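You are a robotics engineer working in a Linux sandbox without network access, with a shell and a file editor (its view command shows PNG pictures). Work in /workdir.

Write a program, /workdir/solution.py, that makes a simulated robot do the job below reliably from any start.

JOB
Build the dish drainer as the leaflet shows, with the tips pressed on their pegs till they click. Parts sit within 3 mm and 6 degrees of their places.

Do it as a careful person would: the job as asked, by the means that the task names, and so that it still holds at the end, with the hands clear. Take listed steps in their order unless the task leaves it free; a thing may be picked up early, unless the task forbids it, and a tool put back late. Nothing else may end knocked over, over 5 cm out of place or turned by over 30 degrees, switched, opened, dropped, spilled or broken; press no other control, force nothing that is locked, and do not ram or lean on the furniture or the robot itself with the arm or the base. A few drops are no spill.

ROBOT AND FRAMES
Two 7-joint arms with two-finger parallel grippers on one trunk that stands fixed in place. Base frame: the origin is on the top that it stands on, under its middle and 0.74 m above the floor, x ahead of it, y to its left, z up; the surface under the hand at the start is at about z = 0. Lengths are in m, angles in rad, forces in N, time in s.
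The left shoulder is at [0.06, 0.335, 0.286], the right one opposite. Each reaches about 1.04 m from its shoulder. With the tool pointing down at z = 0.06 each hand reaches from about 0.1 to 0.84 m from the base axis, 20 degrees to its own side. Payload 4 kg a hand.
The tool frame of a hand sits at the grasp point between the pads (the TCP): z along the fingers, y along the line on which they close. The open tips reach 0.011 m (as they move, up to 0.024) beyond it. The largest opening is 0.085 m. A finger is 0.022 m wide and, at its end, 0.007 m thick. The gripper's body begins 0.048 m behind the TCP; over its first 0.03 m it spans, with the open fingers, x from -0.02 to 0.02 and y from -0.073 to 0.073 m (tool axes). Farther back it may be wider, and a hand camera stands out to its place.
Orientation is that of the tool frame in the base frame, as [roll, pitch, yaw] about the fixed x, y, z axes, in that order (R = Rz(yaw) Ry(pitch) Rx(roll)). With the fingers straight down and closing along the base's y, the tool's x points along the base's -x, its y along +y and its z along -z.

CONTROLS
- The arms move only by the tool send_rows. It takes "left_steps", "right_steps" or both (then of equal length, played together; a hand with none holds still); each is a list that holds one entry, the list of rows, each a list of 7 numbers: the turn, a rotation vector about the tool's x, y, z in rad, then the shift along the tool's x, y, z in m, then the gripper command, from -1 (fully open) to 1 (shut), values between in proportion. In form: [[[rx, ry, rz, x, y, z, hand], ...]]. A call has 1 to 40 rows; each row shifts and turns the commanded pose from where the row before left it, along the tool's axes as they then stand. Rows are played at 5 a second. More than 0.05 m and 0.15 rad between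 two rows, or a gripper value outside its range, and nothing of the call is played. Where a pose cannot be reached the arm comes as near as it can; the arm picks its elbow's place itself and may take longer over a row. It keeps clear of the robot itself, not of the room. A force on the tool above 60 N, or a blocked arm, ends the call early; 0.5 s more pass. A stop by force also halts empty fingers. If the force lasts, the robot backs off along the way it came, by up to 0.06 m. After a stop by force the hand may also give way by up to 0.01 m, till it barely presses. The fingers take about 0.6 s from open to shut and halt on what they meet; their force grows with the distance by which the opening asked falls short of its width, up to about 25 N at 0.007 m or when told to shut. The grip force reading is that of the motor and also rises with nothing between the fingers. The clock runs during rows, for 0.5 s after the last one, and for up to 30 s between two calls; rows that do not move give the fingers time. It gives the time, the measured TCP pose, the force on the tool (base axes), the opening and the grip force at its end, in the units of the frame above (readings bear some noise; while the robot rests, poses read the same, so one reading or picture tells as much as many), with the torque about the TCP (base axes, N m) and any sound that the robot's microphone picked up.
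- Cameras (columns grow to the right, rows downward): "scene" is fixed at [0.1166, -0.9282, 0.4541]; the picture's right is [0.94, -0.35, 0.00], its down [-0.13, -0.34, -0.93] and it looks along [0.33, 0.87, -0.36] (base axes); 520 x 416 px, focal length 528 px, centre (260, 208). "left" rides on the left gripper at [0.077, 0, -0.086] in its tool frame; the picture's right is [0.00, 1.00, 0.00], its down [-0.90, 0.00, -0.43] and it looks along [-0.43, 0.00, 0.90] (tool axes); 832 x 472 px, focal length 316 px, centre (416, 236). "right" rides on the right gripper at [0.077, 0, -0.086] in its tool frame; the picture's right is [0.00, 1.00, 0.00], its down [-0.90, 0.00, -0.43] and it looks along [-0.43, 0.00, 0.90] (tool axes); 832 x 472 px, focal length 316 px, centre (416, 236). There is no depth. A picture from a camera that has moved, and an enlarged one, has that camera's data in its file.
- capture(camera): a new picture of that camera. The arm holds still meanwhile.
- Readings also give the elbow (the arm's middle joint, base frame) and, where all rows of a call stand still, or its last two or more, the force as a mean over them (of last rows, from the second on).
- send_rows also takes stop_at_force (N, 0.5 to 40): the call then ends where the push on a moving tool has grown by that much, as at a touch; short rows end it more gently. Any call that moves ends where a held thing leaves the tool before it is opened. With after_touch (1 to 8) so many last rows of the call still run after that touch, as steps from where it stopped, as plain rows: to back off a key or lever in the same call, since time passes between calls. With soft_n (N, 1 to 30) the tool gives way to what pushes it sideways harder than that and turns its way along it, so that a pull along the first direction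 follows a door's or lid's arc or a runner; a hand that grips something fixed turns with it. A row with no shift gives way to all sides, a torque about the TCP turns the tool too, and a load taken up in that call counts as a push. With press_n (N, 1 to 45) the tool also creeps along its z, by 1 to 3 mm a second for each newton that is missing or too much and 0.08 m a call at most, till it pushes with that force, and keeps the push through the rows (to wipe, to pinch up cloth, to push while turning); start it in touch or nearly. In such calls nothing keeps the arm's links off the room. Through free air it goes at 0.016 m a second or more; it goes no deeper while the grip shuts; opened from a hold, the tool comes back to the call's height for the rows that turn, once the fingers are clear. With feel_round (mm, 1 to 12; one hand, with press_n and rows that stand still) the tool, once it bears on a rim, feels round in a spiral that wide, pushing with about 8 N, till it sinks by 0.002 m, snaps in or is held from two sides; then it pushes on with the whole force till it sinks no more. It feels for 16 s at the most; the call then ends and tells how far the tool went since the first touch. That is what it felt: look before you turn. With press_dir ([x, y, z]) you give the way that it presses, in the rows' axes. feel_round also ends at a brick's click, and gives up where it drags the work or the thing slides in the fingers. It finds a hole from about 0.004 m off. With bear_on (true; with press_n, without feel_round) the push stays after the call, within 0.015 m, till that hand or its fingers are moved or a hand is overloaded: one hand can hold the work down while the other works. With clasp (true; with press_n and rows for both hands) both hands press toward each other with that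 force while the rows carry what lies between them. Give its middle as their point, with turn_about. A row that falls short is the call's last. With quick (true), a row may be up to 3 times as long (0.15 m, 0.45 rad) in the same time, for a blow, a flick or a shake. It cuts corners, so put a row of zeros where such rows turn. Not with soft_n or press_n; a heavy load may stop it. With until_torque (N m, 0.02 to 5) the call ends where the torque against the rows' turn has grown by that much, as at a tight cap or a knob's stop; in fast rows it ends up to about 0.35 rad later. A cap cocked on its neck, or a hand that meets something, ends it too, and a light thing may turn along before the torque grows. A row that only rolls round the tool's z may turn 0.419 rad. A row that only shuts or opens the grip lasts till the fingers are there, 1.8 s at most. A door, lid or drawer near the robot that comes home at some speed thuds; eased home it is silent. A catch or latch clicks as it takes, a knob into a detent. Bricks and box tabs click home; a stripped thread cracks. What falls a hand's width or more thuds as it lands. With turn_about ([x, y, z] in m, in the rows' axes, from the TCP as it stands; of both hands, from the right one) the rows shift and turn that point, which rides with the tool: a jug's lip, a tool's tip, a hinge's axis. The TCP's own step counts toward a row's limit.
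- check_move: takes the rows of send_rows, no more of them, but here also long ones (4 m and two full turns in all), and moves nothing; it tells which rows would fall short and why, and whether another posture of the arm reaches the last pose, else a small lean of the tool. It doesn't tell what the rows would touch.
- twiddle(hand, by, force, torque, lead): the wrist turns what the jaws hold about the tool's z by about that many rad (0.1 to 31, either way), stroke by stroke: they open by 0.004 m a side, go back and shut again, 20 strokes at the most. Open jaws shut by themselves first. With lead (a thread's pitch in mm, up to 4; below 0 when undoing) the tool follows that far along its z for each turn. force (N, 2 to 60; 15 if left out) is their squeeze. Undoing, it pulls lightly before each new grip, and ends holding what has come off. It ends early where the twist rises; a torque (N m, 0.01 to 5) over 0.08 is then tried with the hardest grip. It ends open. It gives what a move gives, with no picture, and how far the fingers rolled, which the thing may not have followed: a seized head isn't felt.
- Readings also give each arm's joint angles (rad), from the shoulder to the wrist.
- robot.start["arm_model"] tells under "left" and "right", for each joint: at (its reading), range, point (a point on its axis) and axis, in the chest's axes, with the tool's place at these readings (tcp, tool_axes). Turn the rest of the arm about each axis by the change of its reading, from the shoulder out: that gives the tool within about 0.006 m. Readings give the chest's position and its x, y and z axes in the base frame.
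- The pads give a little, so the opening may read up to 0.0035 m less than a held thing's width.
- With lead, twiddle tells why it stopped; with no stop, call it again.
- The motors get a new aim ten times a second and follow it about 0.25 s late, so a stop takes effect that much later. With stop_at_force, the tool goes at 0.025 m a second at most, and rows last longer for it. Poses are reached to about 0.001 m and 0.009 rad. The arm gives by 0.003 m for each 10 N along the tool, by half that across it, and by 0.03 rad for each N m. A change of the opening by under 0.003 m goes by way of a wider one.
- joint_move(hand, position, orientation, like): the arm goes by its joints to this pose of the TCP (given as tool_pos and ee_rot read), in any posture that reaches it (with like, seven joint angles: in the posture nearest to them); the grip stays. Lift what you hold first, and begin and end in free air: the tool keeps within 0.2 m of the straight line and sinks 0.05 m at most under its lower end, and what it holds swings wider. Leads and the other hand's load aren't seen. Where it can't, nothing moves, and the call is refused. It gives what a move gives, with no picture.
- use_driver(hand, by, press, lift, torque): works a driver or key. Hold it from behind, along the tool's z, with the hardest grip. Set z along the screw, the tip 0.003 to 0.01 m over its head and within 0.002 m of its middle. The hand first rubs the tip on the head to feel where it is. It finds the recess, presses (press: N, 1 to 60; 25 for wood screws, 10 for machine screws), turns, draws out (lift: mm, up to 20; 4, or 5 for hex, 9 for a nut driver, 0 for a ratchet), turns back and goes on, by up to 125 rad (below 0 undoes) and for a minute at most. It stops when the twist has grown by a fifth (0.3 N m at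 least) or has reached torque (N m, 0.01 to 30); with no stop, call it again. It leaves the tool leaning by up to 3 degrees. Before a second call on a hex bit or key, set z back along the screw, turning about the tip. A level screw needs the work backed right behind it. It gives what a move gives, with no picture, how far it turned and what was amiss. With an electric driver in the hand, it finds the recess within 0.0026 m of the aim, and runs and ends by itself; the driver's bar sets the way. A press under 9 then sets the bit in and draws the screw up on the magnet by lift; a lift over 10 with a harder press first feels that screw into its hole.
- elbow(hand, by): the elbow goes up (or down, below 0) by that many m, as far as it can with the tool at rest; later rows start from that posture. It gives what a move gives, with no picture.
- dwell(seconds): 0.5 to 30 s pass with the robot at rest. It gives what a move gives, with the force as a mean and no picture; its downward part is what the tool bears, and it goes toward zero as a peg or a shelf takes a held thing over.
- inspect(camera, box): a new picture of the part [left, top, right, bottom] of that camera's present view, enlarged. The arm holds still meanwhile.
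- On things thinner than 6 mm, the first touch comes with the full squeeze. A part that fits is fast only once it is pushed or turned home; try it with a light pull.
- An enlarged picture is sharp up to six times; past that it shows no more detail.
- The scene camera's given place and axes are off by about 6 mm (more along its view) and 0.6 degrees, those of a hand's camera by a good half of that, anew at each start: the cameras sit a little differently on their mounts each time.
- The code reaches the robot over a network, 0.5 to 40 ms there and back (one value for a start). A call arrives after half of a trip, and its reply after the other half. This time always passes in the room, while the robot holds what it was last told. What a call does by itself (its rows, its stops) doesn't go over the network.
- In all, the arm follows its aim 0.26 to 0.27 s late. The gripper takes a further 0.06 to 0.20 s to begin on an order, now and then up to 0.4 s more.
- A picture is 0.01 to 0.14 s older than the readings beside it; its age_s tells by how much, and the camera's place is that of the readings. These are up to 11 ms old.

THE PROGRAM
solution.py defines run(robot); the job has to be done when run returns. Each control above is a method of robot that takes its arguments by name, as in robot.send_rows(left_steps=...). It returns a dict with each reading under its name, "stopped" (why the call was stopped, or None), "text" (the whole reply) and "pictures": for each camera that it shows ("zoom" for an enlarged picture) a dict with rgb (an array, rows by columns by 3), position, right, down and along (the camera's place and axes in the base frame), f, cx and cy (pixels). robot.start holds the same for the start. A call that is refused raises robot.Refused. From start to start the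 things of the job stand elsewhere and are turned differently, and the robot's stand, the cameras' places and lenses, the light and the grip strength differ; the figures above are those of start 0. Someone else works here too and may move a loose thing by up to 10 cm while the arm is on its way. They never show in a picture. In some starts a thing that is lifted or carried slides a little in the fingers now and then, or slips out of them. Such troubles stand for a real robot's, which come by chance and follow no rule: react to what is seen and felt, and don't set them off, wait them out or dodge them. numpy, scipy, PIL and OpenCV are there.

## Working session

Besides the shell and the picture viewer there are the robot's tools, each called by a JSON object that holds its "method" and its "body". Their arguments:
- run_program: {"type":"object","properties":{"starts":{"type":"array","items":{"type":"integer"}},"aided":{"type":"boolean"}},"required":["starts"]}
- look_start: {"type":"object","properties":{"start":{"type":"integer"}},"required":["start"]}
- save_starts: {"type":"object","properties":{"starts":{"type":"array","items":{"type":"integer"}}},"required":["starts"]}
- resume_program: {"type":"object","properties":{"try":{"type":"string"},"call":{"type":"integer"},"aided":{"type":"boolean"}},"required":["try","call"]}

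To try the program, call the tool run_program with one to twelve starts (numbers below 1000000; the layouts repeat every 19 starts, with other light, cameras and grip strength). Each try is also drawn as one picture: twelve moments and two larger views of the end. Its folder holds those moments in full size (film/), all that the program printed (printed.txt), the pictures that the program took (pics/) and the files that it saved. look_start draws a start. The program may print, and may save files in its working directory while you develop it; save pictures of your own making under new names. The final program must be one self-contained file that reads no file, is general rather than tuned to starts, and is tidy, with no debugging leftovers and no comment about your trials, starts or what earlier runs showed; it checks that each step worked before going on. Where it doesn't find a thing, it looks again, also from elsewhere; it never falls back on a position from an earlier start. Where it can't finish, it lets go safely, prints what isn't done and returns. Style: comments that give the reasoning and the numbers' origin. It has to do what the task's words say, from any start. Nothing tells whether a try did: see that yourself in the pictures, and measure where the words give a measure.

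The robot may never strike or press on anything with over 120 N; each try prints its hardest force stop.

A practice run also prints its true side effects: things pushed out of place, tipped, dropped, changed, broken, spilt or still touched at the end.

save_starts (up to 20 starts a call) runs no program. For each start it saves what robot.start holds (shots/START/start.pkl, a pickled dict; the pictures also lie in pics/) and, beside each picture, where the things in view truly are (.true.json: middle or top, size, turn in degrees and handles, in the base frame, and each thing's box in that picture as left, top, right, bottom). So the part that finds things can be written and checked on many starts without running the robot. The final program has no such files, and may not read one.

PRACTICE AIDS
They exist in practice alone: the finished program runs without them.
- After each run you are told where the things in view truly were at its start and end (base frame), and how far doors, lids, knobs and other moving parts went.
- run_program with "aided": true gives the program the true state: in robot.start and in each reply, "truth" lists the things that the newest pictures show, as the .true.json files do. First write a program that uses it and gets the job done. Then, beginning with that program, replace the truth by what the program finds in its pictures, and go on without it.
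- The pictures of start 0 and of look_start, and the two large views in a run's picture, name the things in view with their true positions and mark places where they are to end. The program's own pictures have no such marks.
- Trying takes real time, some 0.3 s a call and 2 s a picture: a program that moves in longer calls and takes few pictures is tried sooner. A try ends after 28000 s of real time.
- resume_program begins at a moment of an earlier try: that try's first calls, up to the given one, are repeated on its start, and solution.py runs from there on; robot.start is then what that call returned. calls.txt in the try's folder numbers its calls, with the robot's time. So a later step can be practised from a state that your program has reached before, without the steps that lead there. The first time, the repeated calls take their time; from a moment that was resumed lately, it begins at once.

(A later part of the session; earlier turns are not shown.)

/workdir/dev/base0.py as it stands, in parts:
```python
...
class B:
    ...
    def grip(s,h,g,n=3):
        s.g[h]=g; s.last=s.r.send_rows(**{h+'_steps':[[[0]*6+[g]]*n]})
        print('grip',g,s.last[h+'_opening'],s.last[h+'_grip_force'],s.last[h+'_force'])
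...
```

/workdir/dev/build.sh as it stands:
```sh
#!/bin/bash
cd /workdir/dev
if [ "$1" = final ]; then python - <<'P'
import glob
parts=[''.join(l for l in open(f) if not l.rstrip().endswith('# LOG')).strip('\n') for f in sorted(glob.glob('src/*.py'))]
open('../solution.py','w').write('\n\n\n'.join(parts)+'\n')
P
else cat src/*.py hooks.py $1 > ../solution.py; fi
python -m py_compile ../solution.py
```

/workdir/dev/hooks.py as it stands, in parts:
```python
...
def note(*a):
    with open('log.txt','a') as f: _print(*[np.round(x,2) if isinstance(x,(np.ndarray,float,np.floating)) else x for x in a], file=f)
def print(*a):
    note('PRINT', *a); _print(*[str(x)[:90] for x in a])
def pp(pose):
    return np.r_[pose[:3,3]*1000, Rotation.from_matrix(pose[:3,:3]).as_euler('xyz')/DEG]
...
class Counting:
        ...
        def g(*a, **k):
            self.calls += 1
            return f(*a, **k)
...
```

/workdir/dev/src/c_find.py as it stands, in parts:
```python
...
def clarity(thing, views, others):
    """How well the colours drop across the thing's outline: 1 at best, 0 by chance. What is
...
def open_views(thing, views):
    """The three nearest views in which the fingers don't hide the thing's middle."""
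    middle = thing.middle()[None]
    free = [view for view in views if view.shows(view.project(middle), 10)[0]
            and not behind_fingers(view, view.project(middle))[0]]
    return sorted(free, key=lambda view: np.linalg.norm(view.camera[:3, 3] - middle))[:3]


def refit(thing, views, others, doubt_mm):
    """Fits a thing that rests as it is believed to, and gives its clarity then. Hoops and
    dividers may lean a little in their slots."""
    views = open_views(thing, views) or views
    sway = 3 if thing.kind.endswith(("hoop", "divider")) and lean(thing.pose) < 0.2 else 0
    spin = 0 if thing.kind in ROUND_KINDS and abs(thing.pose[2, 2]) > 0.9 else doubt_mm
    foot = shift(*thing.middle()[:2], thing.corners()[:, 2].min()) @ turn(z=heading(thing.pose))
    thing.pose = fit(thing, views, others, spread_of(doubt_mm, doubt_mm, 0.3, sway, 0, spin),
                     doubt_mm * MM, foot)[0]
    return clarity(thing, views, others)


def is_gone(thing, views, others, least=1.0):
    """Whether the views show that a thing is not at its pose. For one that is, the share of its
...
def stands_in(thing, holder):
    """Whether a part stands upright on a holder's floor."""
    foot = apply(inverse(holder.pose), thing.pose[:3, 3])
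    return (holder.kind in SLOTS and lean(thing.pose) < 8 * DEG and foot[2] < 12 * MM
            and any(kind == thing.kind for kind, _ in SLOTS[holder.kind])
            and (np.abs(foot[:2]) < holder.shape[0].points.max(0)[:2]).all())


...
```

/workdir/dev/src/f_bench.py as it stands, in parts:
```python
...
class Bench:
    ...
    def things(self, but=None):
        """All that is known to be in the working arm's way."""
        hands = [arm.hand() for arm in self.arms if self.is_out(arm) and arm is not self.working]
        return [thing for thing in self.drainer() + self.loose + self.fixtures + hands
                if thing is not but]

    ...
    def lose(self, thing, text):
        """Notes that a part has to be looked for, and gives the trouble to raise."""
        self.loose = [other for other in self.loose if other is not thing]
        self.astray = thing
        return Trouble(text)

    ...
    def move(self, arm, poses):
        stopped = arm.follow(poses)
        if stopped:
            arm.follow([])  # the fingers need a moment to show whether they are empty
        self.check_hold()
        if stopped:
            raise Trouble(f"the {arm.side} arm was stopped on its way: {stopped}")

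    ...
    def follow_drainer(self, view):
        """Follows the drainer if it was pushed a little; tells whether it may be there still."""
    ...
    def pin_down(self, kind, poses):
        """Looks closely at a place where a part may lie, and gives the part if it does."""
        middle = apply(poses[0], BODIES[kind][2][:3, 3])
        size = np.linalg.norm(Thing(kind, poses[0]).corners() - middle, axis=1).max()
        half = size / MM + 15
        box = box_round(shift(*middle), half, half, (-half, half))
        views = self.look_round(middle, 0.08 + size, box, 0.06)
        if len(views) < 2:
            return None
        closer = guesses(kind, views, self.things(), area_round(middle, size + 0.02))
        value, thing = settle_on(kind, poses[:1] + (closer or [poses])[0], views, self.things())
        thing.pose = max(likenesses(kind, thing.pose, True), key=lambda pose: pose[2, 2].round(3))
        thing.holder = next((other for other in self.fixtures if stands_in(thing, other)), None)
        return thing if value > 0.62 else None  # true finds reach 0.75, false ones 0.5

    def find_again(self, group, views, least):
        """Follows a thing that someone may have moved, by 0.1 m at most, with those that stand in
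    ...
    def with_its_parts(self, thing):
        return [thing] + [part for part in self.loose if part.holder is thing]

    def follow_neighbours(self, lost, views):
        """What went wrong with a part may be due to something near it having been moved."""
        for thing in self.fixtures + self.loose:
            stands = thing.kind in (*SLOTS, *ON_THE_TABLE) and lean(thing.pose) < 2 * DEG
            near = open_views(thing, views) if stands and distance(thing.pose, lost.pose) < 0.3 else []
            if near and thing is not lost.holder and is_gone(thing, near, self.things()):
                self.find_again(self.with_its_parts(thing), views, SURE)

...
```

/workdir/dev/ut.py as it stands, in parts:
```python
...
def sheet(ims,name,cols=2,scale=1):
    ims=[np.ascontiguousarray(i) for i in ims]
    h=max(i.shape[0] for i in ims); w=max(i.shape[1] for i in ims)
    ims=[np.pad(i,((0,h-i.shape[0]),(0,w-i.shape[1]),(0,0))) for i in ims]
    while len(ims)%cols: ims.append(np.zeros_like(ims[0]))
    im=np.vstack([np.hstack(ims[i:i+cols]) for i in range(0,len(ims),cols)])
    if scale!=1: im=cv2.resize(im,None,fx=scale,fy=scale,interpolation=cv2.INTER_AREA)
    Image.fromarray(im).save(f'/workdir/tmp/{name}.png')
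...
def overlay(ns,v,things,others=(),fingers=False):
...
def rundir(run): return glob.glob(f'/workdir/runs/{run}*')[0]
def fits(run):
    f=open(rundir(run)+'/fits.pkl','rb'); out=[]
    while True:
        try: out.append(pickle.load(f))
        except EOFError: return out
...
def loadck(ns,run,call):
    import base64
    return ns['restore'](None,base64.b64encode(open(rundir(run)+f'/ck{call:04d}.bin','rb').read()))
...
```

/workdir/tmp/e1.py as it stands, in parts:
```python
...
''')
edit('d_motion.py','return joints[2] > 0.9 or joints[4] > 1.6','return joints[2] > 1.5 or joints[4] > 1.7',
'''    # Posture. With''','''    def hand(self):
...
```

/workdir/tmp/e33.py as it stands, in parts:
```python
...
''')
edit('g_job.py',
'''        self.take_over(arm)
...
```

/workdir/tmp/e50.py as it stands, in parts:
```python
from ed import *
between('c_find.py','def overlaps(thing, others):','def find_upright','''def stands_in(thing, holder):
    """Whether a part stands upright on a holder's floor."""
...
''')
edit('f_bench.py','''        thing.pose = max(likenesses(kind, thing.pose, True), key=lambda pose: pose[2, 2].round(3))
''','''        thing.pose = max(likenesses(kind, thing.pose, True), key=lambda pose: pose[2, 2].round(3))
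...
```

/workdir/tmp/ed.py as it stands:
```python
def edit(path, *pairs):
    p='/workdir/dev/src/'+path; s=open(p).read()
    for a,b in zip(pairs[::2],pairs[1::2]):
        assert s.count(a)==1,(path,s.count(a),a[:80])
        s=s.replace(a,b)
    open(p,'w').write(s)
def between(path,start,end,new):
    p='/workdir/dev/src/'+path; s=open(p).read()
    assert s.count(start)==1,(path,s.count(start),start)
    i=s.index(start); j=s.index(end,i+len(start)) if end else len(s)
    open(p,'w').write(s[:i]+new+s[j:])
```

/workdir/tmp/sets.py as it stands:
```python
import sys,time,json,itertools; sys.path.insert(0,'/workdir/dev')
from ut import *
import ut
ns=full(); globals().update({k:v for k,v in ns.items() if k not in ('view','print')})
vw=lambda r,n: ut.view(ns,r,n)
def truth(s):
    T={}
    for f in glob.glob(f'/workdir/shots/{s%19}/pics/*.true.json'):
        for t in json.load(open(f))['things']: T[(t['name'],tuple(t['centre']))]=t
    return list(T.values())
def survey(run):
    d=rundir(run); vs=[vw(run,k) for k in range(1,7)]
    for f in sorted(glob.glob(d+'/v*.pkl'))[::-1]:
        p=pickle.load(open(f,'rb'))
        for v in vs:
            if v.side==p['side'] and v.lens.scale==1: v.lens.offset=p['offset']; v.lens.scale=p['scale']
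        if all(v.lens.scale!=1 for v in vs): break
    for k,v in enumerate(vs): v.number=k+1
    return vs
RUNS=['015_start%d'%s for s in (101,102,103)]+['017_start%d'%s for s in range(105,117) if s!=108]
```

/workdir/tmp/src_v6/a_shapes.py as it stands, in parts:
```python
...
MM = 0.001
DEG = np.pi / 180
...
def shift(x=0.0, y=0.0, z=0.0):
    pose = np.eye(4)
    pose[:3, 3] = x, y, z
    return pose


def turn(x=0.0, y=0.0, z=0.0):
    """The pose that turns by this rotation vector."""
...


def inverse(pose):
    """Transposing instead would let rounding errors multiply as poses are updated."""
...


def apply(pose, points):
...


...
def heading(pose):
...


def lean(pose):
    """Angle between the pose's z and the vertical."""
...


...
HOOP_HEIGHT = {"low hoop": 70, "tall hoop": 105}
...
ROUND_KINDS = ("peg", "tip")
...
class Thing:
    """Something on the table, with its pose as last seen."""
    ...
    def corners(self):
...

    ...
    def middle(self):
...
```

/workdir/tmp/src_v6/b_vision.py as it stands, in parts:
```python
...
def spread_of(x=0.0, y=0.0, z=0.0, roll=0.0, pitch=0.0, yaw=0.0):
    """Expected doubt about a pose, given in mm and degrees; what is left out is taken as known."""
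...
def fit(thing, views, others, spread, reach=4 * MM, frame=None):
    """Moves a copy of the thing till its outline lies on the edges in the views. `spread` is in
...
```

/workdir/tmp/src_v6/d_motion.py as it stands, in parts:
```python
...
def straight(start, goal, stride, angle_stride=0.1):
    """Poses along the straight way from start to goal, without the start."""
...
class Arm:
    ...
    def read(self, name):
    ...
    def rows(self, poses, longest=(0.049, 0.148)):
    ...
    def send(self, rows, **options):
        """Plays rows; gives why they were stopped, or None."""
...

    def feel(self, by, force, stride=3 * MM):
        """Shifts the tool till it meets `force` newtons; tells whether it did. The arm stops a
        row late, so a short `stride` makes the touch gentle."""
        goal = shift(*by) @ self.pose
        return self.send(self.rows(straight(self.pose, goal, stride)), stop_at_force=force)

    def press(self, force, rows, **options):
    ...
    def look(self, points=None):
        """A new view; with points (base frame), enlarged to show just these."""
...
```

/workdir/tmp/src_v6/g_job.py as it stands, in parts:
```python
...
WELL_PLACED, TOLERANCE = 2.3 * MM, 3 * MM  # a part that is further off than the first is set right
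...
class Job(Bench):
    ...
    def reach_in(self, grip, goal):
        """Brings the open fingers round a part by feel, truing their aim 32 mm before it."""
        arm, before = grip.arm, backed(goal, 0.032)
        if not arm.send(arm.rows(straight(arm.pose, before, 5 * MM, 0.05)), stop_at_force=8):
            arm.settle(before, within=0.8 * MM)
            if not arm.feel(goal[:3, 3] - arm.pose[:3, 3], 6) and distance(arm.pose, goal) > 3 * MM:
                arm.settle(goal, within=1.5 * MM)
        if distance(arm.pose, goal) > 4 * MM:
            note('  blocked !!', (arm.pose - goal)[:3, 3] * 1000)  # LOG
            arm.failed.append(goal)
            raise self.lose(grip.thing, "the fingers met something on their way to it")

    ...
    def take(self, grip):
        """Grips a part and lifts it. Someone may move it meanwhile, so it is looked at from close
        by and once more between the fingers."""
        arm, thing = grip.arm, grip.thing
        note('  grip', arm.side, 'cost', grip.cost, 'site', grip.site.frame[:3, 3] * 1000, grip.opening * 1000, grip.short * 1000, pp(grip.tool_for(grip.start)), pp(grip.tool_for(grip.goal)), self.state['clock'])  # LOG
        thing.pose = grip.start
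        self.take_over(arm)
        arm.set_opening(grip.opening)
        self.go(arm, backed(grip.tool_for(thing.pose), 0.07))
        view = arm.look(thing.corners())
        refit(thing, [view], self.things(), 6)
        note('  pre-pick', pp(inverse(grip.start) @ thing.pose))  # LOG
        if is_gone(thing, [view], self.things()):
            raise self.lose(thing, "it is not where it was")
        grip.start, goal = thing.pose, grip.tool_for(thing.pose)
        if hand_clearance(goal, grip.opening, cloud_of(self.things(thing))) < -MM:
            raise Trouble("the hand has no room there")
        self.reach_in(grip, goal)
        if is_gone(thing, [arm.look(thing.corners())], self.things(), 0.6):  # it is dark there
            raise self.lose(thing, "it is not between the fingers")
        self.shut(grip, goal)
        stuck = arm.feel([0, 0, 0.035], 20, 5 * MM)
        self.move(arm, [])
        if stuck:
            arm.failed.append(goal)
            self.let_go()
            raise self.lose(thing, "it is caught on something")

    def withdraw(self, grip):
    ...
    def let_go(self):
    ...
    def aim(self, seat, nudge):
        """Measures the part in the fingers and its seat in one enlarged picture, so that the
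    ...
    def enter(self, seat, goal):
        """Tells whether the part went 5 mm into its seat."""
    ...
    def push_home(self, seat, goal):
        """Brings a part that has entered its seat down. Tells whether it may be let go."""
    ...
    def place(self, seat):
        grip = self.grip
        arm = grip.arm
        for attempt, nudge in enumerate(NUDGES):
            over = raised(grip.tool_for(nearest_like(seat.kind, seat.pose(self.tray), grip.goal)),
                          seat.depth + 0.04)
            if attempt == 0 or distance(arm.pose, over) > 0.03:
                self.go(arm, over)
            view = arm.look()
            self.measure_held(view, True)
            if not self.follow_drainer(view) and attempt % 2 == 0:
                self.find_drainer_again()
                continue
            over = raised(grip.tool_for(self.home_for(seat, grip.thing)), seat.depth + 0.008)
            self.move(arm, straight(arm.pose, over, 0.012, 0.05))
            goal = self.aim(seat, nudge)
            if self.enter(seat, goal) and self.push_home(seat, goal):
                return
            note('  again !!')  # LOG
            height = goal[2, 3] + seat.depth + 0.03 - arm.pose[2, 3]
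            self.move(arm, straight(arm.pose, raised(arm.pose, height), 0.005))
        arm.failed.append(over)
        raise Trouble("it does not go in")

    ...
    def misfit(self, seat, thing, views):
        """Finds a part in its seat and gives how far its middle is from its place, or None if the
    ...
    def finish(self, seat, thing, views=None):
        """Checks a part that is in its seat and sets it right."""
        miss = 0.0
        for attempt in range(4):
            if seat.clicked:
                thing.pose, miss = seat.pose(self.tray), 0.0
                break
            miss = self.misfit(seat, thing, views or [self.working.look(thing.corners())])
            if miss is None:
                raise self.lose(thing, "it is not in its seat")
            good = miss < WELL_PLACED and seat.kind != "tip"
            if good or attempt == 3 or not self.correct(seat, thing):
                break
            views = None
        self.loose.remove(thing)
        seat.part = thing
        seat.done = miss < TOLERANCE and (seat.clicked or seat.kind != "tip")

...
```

```bash
cd /workdir/tmp; cat > e53.py <<'E'
from ed import *
edit('c_find.py','''    """Fits a thing that rests as it is believed to, and gives its clarity then. Hoops and
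    dividers may lean a little in their slots."""
    views = open_views(thing, views) or views
    sway = 3 if thing.kind.endswith(("hoop", "divider")) and lean(thing.pose) < 0.2 else 0
    spin = 0 if thing.kind in ROUND_KINDS and abs(thing.pose[2, 2]) > 0.9 else doubt_mm
''','''    """Fits a thing that rests as it is believed to, and gives its clarity then. A hoop may lean
    a little in its slot. A divider is kept square to its slot, where a skew grip would wedge it."""
    views = open_views(thing, views) or views
    sway = 3 if thing.kind in HOOP_HEIGHT and lean(thing.pose) < 0.2 else 0
    slotted = thing.kind == "divider" and thing.holder
    spin = 0 if slotted or (thing.kind in ROUND_KINDS and abs(thing.pose[2, 2]) > 0.9) else doubt_mm
''')
edit('d_motion.py','''    def feel(self, by, force, stride=3 * MM):
        """Shifts the tool till it meets `force` newtons; tells whether it did. The arm stops a
        row late, so a short `stride` makes the touch gentle."""
        goal = shift(*by) @ self.pose
        return self.send(self.rows(straight(self.pose, goal, stride)), stop_at_force=force)
''','''    def feel_toward(self, goal, force, stride=5 * MM):
        """Moves the tool till it meets `force` newtons; tells whether it did. The arm stops a
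        row late, so a short `stride` makes the touch gentle."""
        return self.send(self.rows(straight(self.pose, goal, stride, 0.05)), stop_at_force=force)

    def feel(self, by, force, stride=3 * MM):
        return self.feel_toward(shift(*by) @ self.pose, force, stride)
''')
edit('f_bench.py','''        thing.holder = next((other for other in self.fixtures if stands_in(thing, other)), None)
''','''        thing.holder = next((other for other in self.fixtures if stands_in(thing, other)), None)
        if thing.holder and kind == "divider":
            thing.pose = shift(*thing.middle()[:2], 8 * MM) @ turn(z=heading(thing.holder.pose))
''','''    def follow_neighbours(self, lost, views):''','''    def follow_holder(self, holder, view):
        """Follows a holder, and what stands in it, if it was pushed a little."""
        pose, share, length = fit(holder, [view], self.things(), spread_of(3, 3, yaw=2), 5 * MM)
        note('  holder', (pp(pose) - pp(holder.pose))[[0, 1, 5]], share, length, '!!' if share < 0.5 else '')  # LOG
        if share > 0.5:
            change = pose @ inverse(holder.pose)
            for thing in self.with_its_parts(holder):
                thing.pose = change @ thing.pose

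    def follow_neighbours(self, lost, views):''')
edit('g_job.py','''        if not arm.send(arm.rows(straight(arm.pose, before, 5 * MM, 0.05)), stop_at_force=8):
''','''        if not arm.feel_toward(before, 8):
''','''        arm, thing = grip.arm, grip.thing
        note('  grip',''','''        arm, thing, holder = grip.arm, grip.thing, grip.thing.holder
        note('  grip',''','''        view = arm.look(thing.corners())
        refit(thing, [view], self.things(), 6)
''','''        if holder:
            self.follow_holder(holder, arm.look())
        view = arm.look(thing.corners())
        refit(thing, [view], self.things(), 6)
''','''        if stuck:
            arm.failed.append(goal)
            self.let_go()
            raise self.lose(thing, "it is caught on something")
''','''        # The holders are so light that only a look tells whether one has come along.
        if stuck or (holder and is_gone(holder, [arm.look()], self.things(), 0.7)):
            arm.failed.append(goal)
            arm.feel_toward(goal, 5, 3 * MM)
            self.let_go()
            thing.holder = holder
            raise self.lose(thing, "it is caught on something")
''','''            self.move(arm, straight(arm.pose, over, 0.012, 0.05))
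            goal = self.aim(seat, nudge)
            if self.enter(seat, goal) and self.push_home(seat, goal):
                return
            note('  again !!')  # LOG
            height = goal[2, 3] + seat.depth + 0.03 - arm.pose[2, 3]
''','''            blocked = arm.feel_toward(over, 8)
            self.move(arm, [])
            if not blocked:
                goal = self.aim(seat, nudge)
                if self.enter(seat, goal) and self.push_home(seat, goal):
                    return
            note('  again !!', blocked)  # LOG
            height = max(over[2, 3] + 0.025 - arm.pose[2, 3], 0.01)
''','''            miss = self.misfit(seat, thing, views or [self.working.look(thing.corners())])
            if miss is None:
''','''            views = views or [self.working.look(thing.corners())]
            miss = self.misfit(seat, thing, views)
            if miss is None or miss > WELL_PLACED:  # putting it in may have shifted the drainer
                self.follow_drainer(self.working.look())
                miss = self.misfit(seat, thing, views)
            if miss is None:
''')
E
python e53.py; cat > t45.py <<'E'
from sets import *
import re
# pre-pick views of dividers: old fit against the new one, started from the slot
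for r in ['022_start%d'%s for s in range(141,153)]:
    F=fits(r); log=open(rundir(r)+'/log.txt').read()
    ck=int(re.findall(r'CHECKPOINT (\d+) divider 1',log)[0]); job=loadck(ns,r,ck); job.is_out=lambda a:False
    H=[t for t in job.fixtures if t.kind=='peg holder'][0]
    for f in F:
        if f['kind']=='divider' and abs(f['reach']-.006)<1e-6 and len(f['views'])==1:
            v=vw(r,f['views'][0]); v.number=0
            k=np.round(apply(inverse(H.pose),f['start'][:3,3])[1]/.045)
            t=Thing('divider',H.pose@shift(0,k*.045,.008)); t.holder=H
            oth=[Thing(*o) for o in f['others'] if o[0] not in('robot','hand')]
            c=refit(t,[v],oth,6); g=fit(t,[v],oth,spread_of(1.5,1.5,.5,1,1,1))
            top=lambda p:apply(p,[0,0,.08])[:2]*1000
            print(r[-3:],f['views'],'old top',top(f['result'][0]).round(1),'lean',round(lean(f['result'][0])/DEG,1),'new',top(t.pose).round(1),round(c,2),round(g[1],2))
E
python t45.py
```

```text
141 [82] old top [ 452.5 -248.7] lean 1.5 new [ 452.6 -248.6] 0.8 0.82
141 [87] old top [ 408.4 -248.3] lean 2.3 new [ 408.7 -248.2] 0.8 0.85
142 [84] old top [ 517.1 -403.7] lean 3.2 new [ 517.7 -403.6] 0.67 0.84
142 [89] old top [ 472.7 -403.8] lean 1.6 new [ 472.9 -403.8] 0.72 0.84
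143 [91] old top [ 507.1 -290.3] lean 0.8 new [ 507.2 -290.2] 0.76 0.89
143 [96] old top [ 463.6 -290.3] lean 1.4 new [ 463.8 -290.3] 0.77 1.0
144 [88] old top [ 430. -311.] lean 0.2 new [ 430. -311.] 0.93 1.0
144 [93] old top [ 473.1 -301.1] lean 0.1 new [ 473.1 -301. ] 0.91 1.0
145 [83] old top [ 521.6 -225.3] lean 1.7 new [ 521.9 -225.3] 0.69 0.98
145 [88] old top [ 477.  -222.2] lean 1.6 new [ 477.1 -222.2] 0.83 0.82
146 [84] old top [ 535.7 -415.7] lean 0.0 new [ 535.8 -415.6] 0.81 0.73
146 [89] old top [ 492.5 -418.9] lean 0.3 new [ 492.6 -418.8] 0.82 1.0
147 [84] old top [ 531.1 -213.1] lean 3.7 new [ 530.1 -212.8] 0.89 0.99
147 [89] old top [ 486.4 -209.4] lean 0.1 new [ 486.4 -209.5] 0.94 1.0
147 [94] old top [ 527.5 -212.4] lean 7.7 new [ 529.2 -212.5] 0.94 0.95
147 [116] old top [ 533.5 -210.5] lean 1.9 new [ 533.9 -210.6] 0.48 0.96
148 [90] old top [ 493. -235.] lean 1.1 new [ 493.2 -235.1] 0.74 0.84
148 [95] old top [ 451.5 -227.5] lean 1.0 new [ 452.8 -222.3] 0.5 0.79
149 [92] old top [ 546.2 -112.4] lean 0.1 new [ 546.2 -112.4] 0.85 0.99
149 [98] old top [ 501.2 -110.4] lean 3.8 new [ 502.  -110.4] 0.83 0.98
150 [91] old top [ 494.  -254.4] lean 1.1 new [ 493.7 -254.4] 0.74 0.83
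150 [96] old top [ 451.3 -254.6] lean 1.0 new [ 451.2 -254.5] 0.93 0.9
151 [85] old top [ 459.8 -316.5] lean 1.3 new [ 460.2 -316.5] 0.83 0.97
151 [90] old top [ 419.7 -304.3] lean 2.5 new [ 420.1 -304.3] 0.74 0.85
152 [84] old top [ 496.1 -224. ] lean 0.9 new [ 496.2 -223.9] 0.93 0.94
152 [89] old top [ 453.9 -226.2] lean 2.1 new [ 454.3 -226.1] 0.66 1.0
```

```bash
cd /workdir/tmp; cat > t46.py <<'E'
from sets import *
r='022_start148'; F=fits(r)
import re
ck=int(re.findall(r'CHECKPOINT (\d+) divider 1',open(rundir(r)+'/log.txt').read())[0]); job=loadck(ns,r,ck)
H=[t for t in job.fixtures if t.kind=='peg holder'][0]; print(pp(H.pose))
f=[f for f in F if f['views']==[95]][0]; v=vw(r,95); v.number=0
oth=[Thing(*o) for o in f['others'] if o[0] not in('robot','hand')]
t=Thing('divider',H.pose@shift(0,.045,.008)); print(pp(t.pose))
ims=[overlay(ns,v,[t],oth)]
for along in (6,3,1.5):
    p,s,l=fit(t,[v],oth,spread_of(along,6,.3),6*MM); print(along,pp(p),s,clarity(Thing('divider',p),[v],oth))
    if along==6: ims.append(overlay(ns,v,[Thing('divider',p)],oth))
sheet(ims,'a',2,.8)
E
python t46.py
```

```text
[ 404.6793 -218.1325   -0.0459   -0.        0.     -100.3763]
[ 448.9434 -226.2376    7.9541   -0.        0.     -100.3763]
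6 [ 452.7683 -222.32      7.9423   -0.       -0.     -100.3763] 0.7157894736842105 0.5032029237524678
3 [ 451.833  -227.5284    7.9567   -0.        0.     -100.3763] 0.7319587628865982 0.7037886379835848
1.5 [ 451.8413 -227.4883    7.9695   -0.        0.     -100.3763] 0.7319587628865982 0.7035942126477834
```

View /workdir/tmp/a.png

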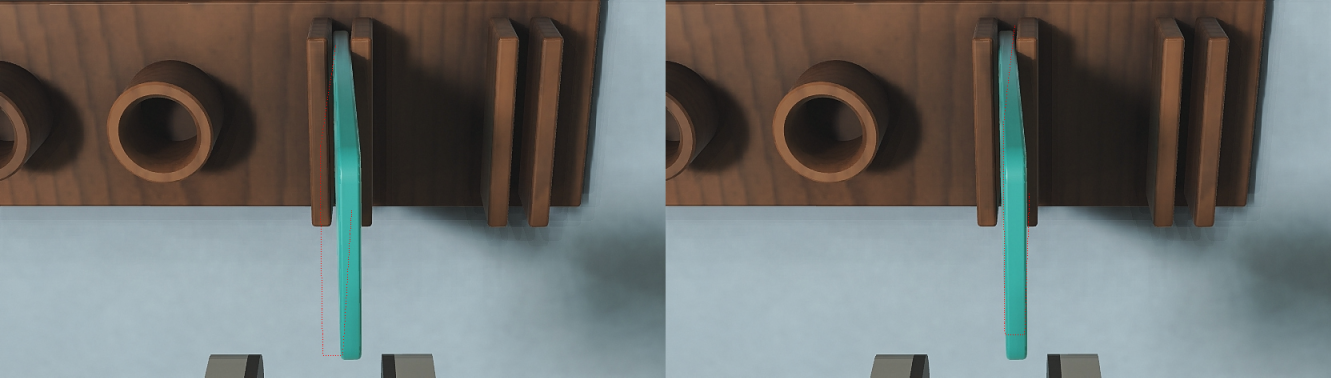

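```bash
cd /workdir/tmp; cat > e54.py <<'E'
from ed import *
between('c_find.py','def refit(','def is_gone','''def refit(thing, views, others, doubt_mm):
    """Fits a thing that rests as it is believed to, and gives its clarity then."""
    views = open_views(thing, views) or views
    sway = 3 if thing.kind in HOOP_HEIGHT and lean(thing.pose) < 0.2 else 0  # a slot's play
    spin = 0 if thing.kind in ROUND_KINDS and abs(thing.pose[2, 2]) > 0.9 else doubt_mm
    spread = spread_of(doubt_mm, doubt_mm, 0.3, sway, 0, spin)
    if thing.kind == "divider" and thing.holder:
        # Seen edge-on its turn is unsure, and a skew grip would wedge it: it stays square.
        spread = spread_of(1.5, doubt_mm)
    foot = shift(*thing.middle()[:2], thing.corners()[:, 2].min()) @ turn(z=heading(thing.pose))
    thing.pose = fit(thing, views, others, spread, doubt_mm * MM, foot)[0]
    return clarity(thing, views, others)


''')
E
python e54.py; python t45.py | awk '{print $1,$(NF-4),$(NF-3),$(NF-2),$(NF-1),$NF}' | tr '\n' ';'; cd ..; dev/build.sh
```

```text
141 [ 452.6 -248.7] 0.8 0.82;141 [ 408.7 -248.2] 0.81 0.85;142 [ 517.7 -403.6] 0.67 0.84;142 [ 472.9 -403.8] 0.72 0.84;143 [ 507.2 -290.2] 0.76 0.89;143 [ 463.8 -290.3] 0.78 1.0;144 [ 430. -311.] 0.93 1.0;144 473.1 -301. ] 0.91 1.0;145 [ 521.9 -225.3] 0.69 0.98;145 [ 477.1 -222.2] 0.83 0.82;146 [ 535.8 -415.6] 0.81 0.73;146 [ 492.5 -418.6] 0.84 1.0;147 [ 530.1 -212.8] 0.89 0.99;147 [ 486.4 -209.5] 0.94 1.0;147 [ 529.2 -212.5] 0.94 0.96;147 [ 533.7 -213.1] 0.33 0.93;148 493.2 -235. ] 0.74 0.84;148 [ 451.8 -227.5] 0.7 0.85;149 [ 546.2 -112.4] 0.85 1.0;149 [ 502. -110.4] 0.83 0.98;150 [ 493.7 -254.4] 0.74 0.83;150 [ 451.2 -254.5] 0.93 0.9;151 [ 460.1 -316.5] 0.83 0.98;151 [ 420.1 -304.3] 0.74 0.85;152 [ 496.2 -223.9] 0.93 0.94;152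 [ 454.3 -226.1] 0.66 1.0;
```

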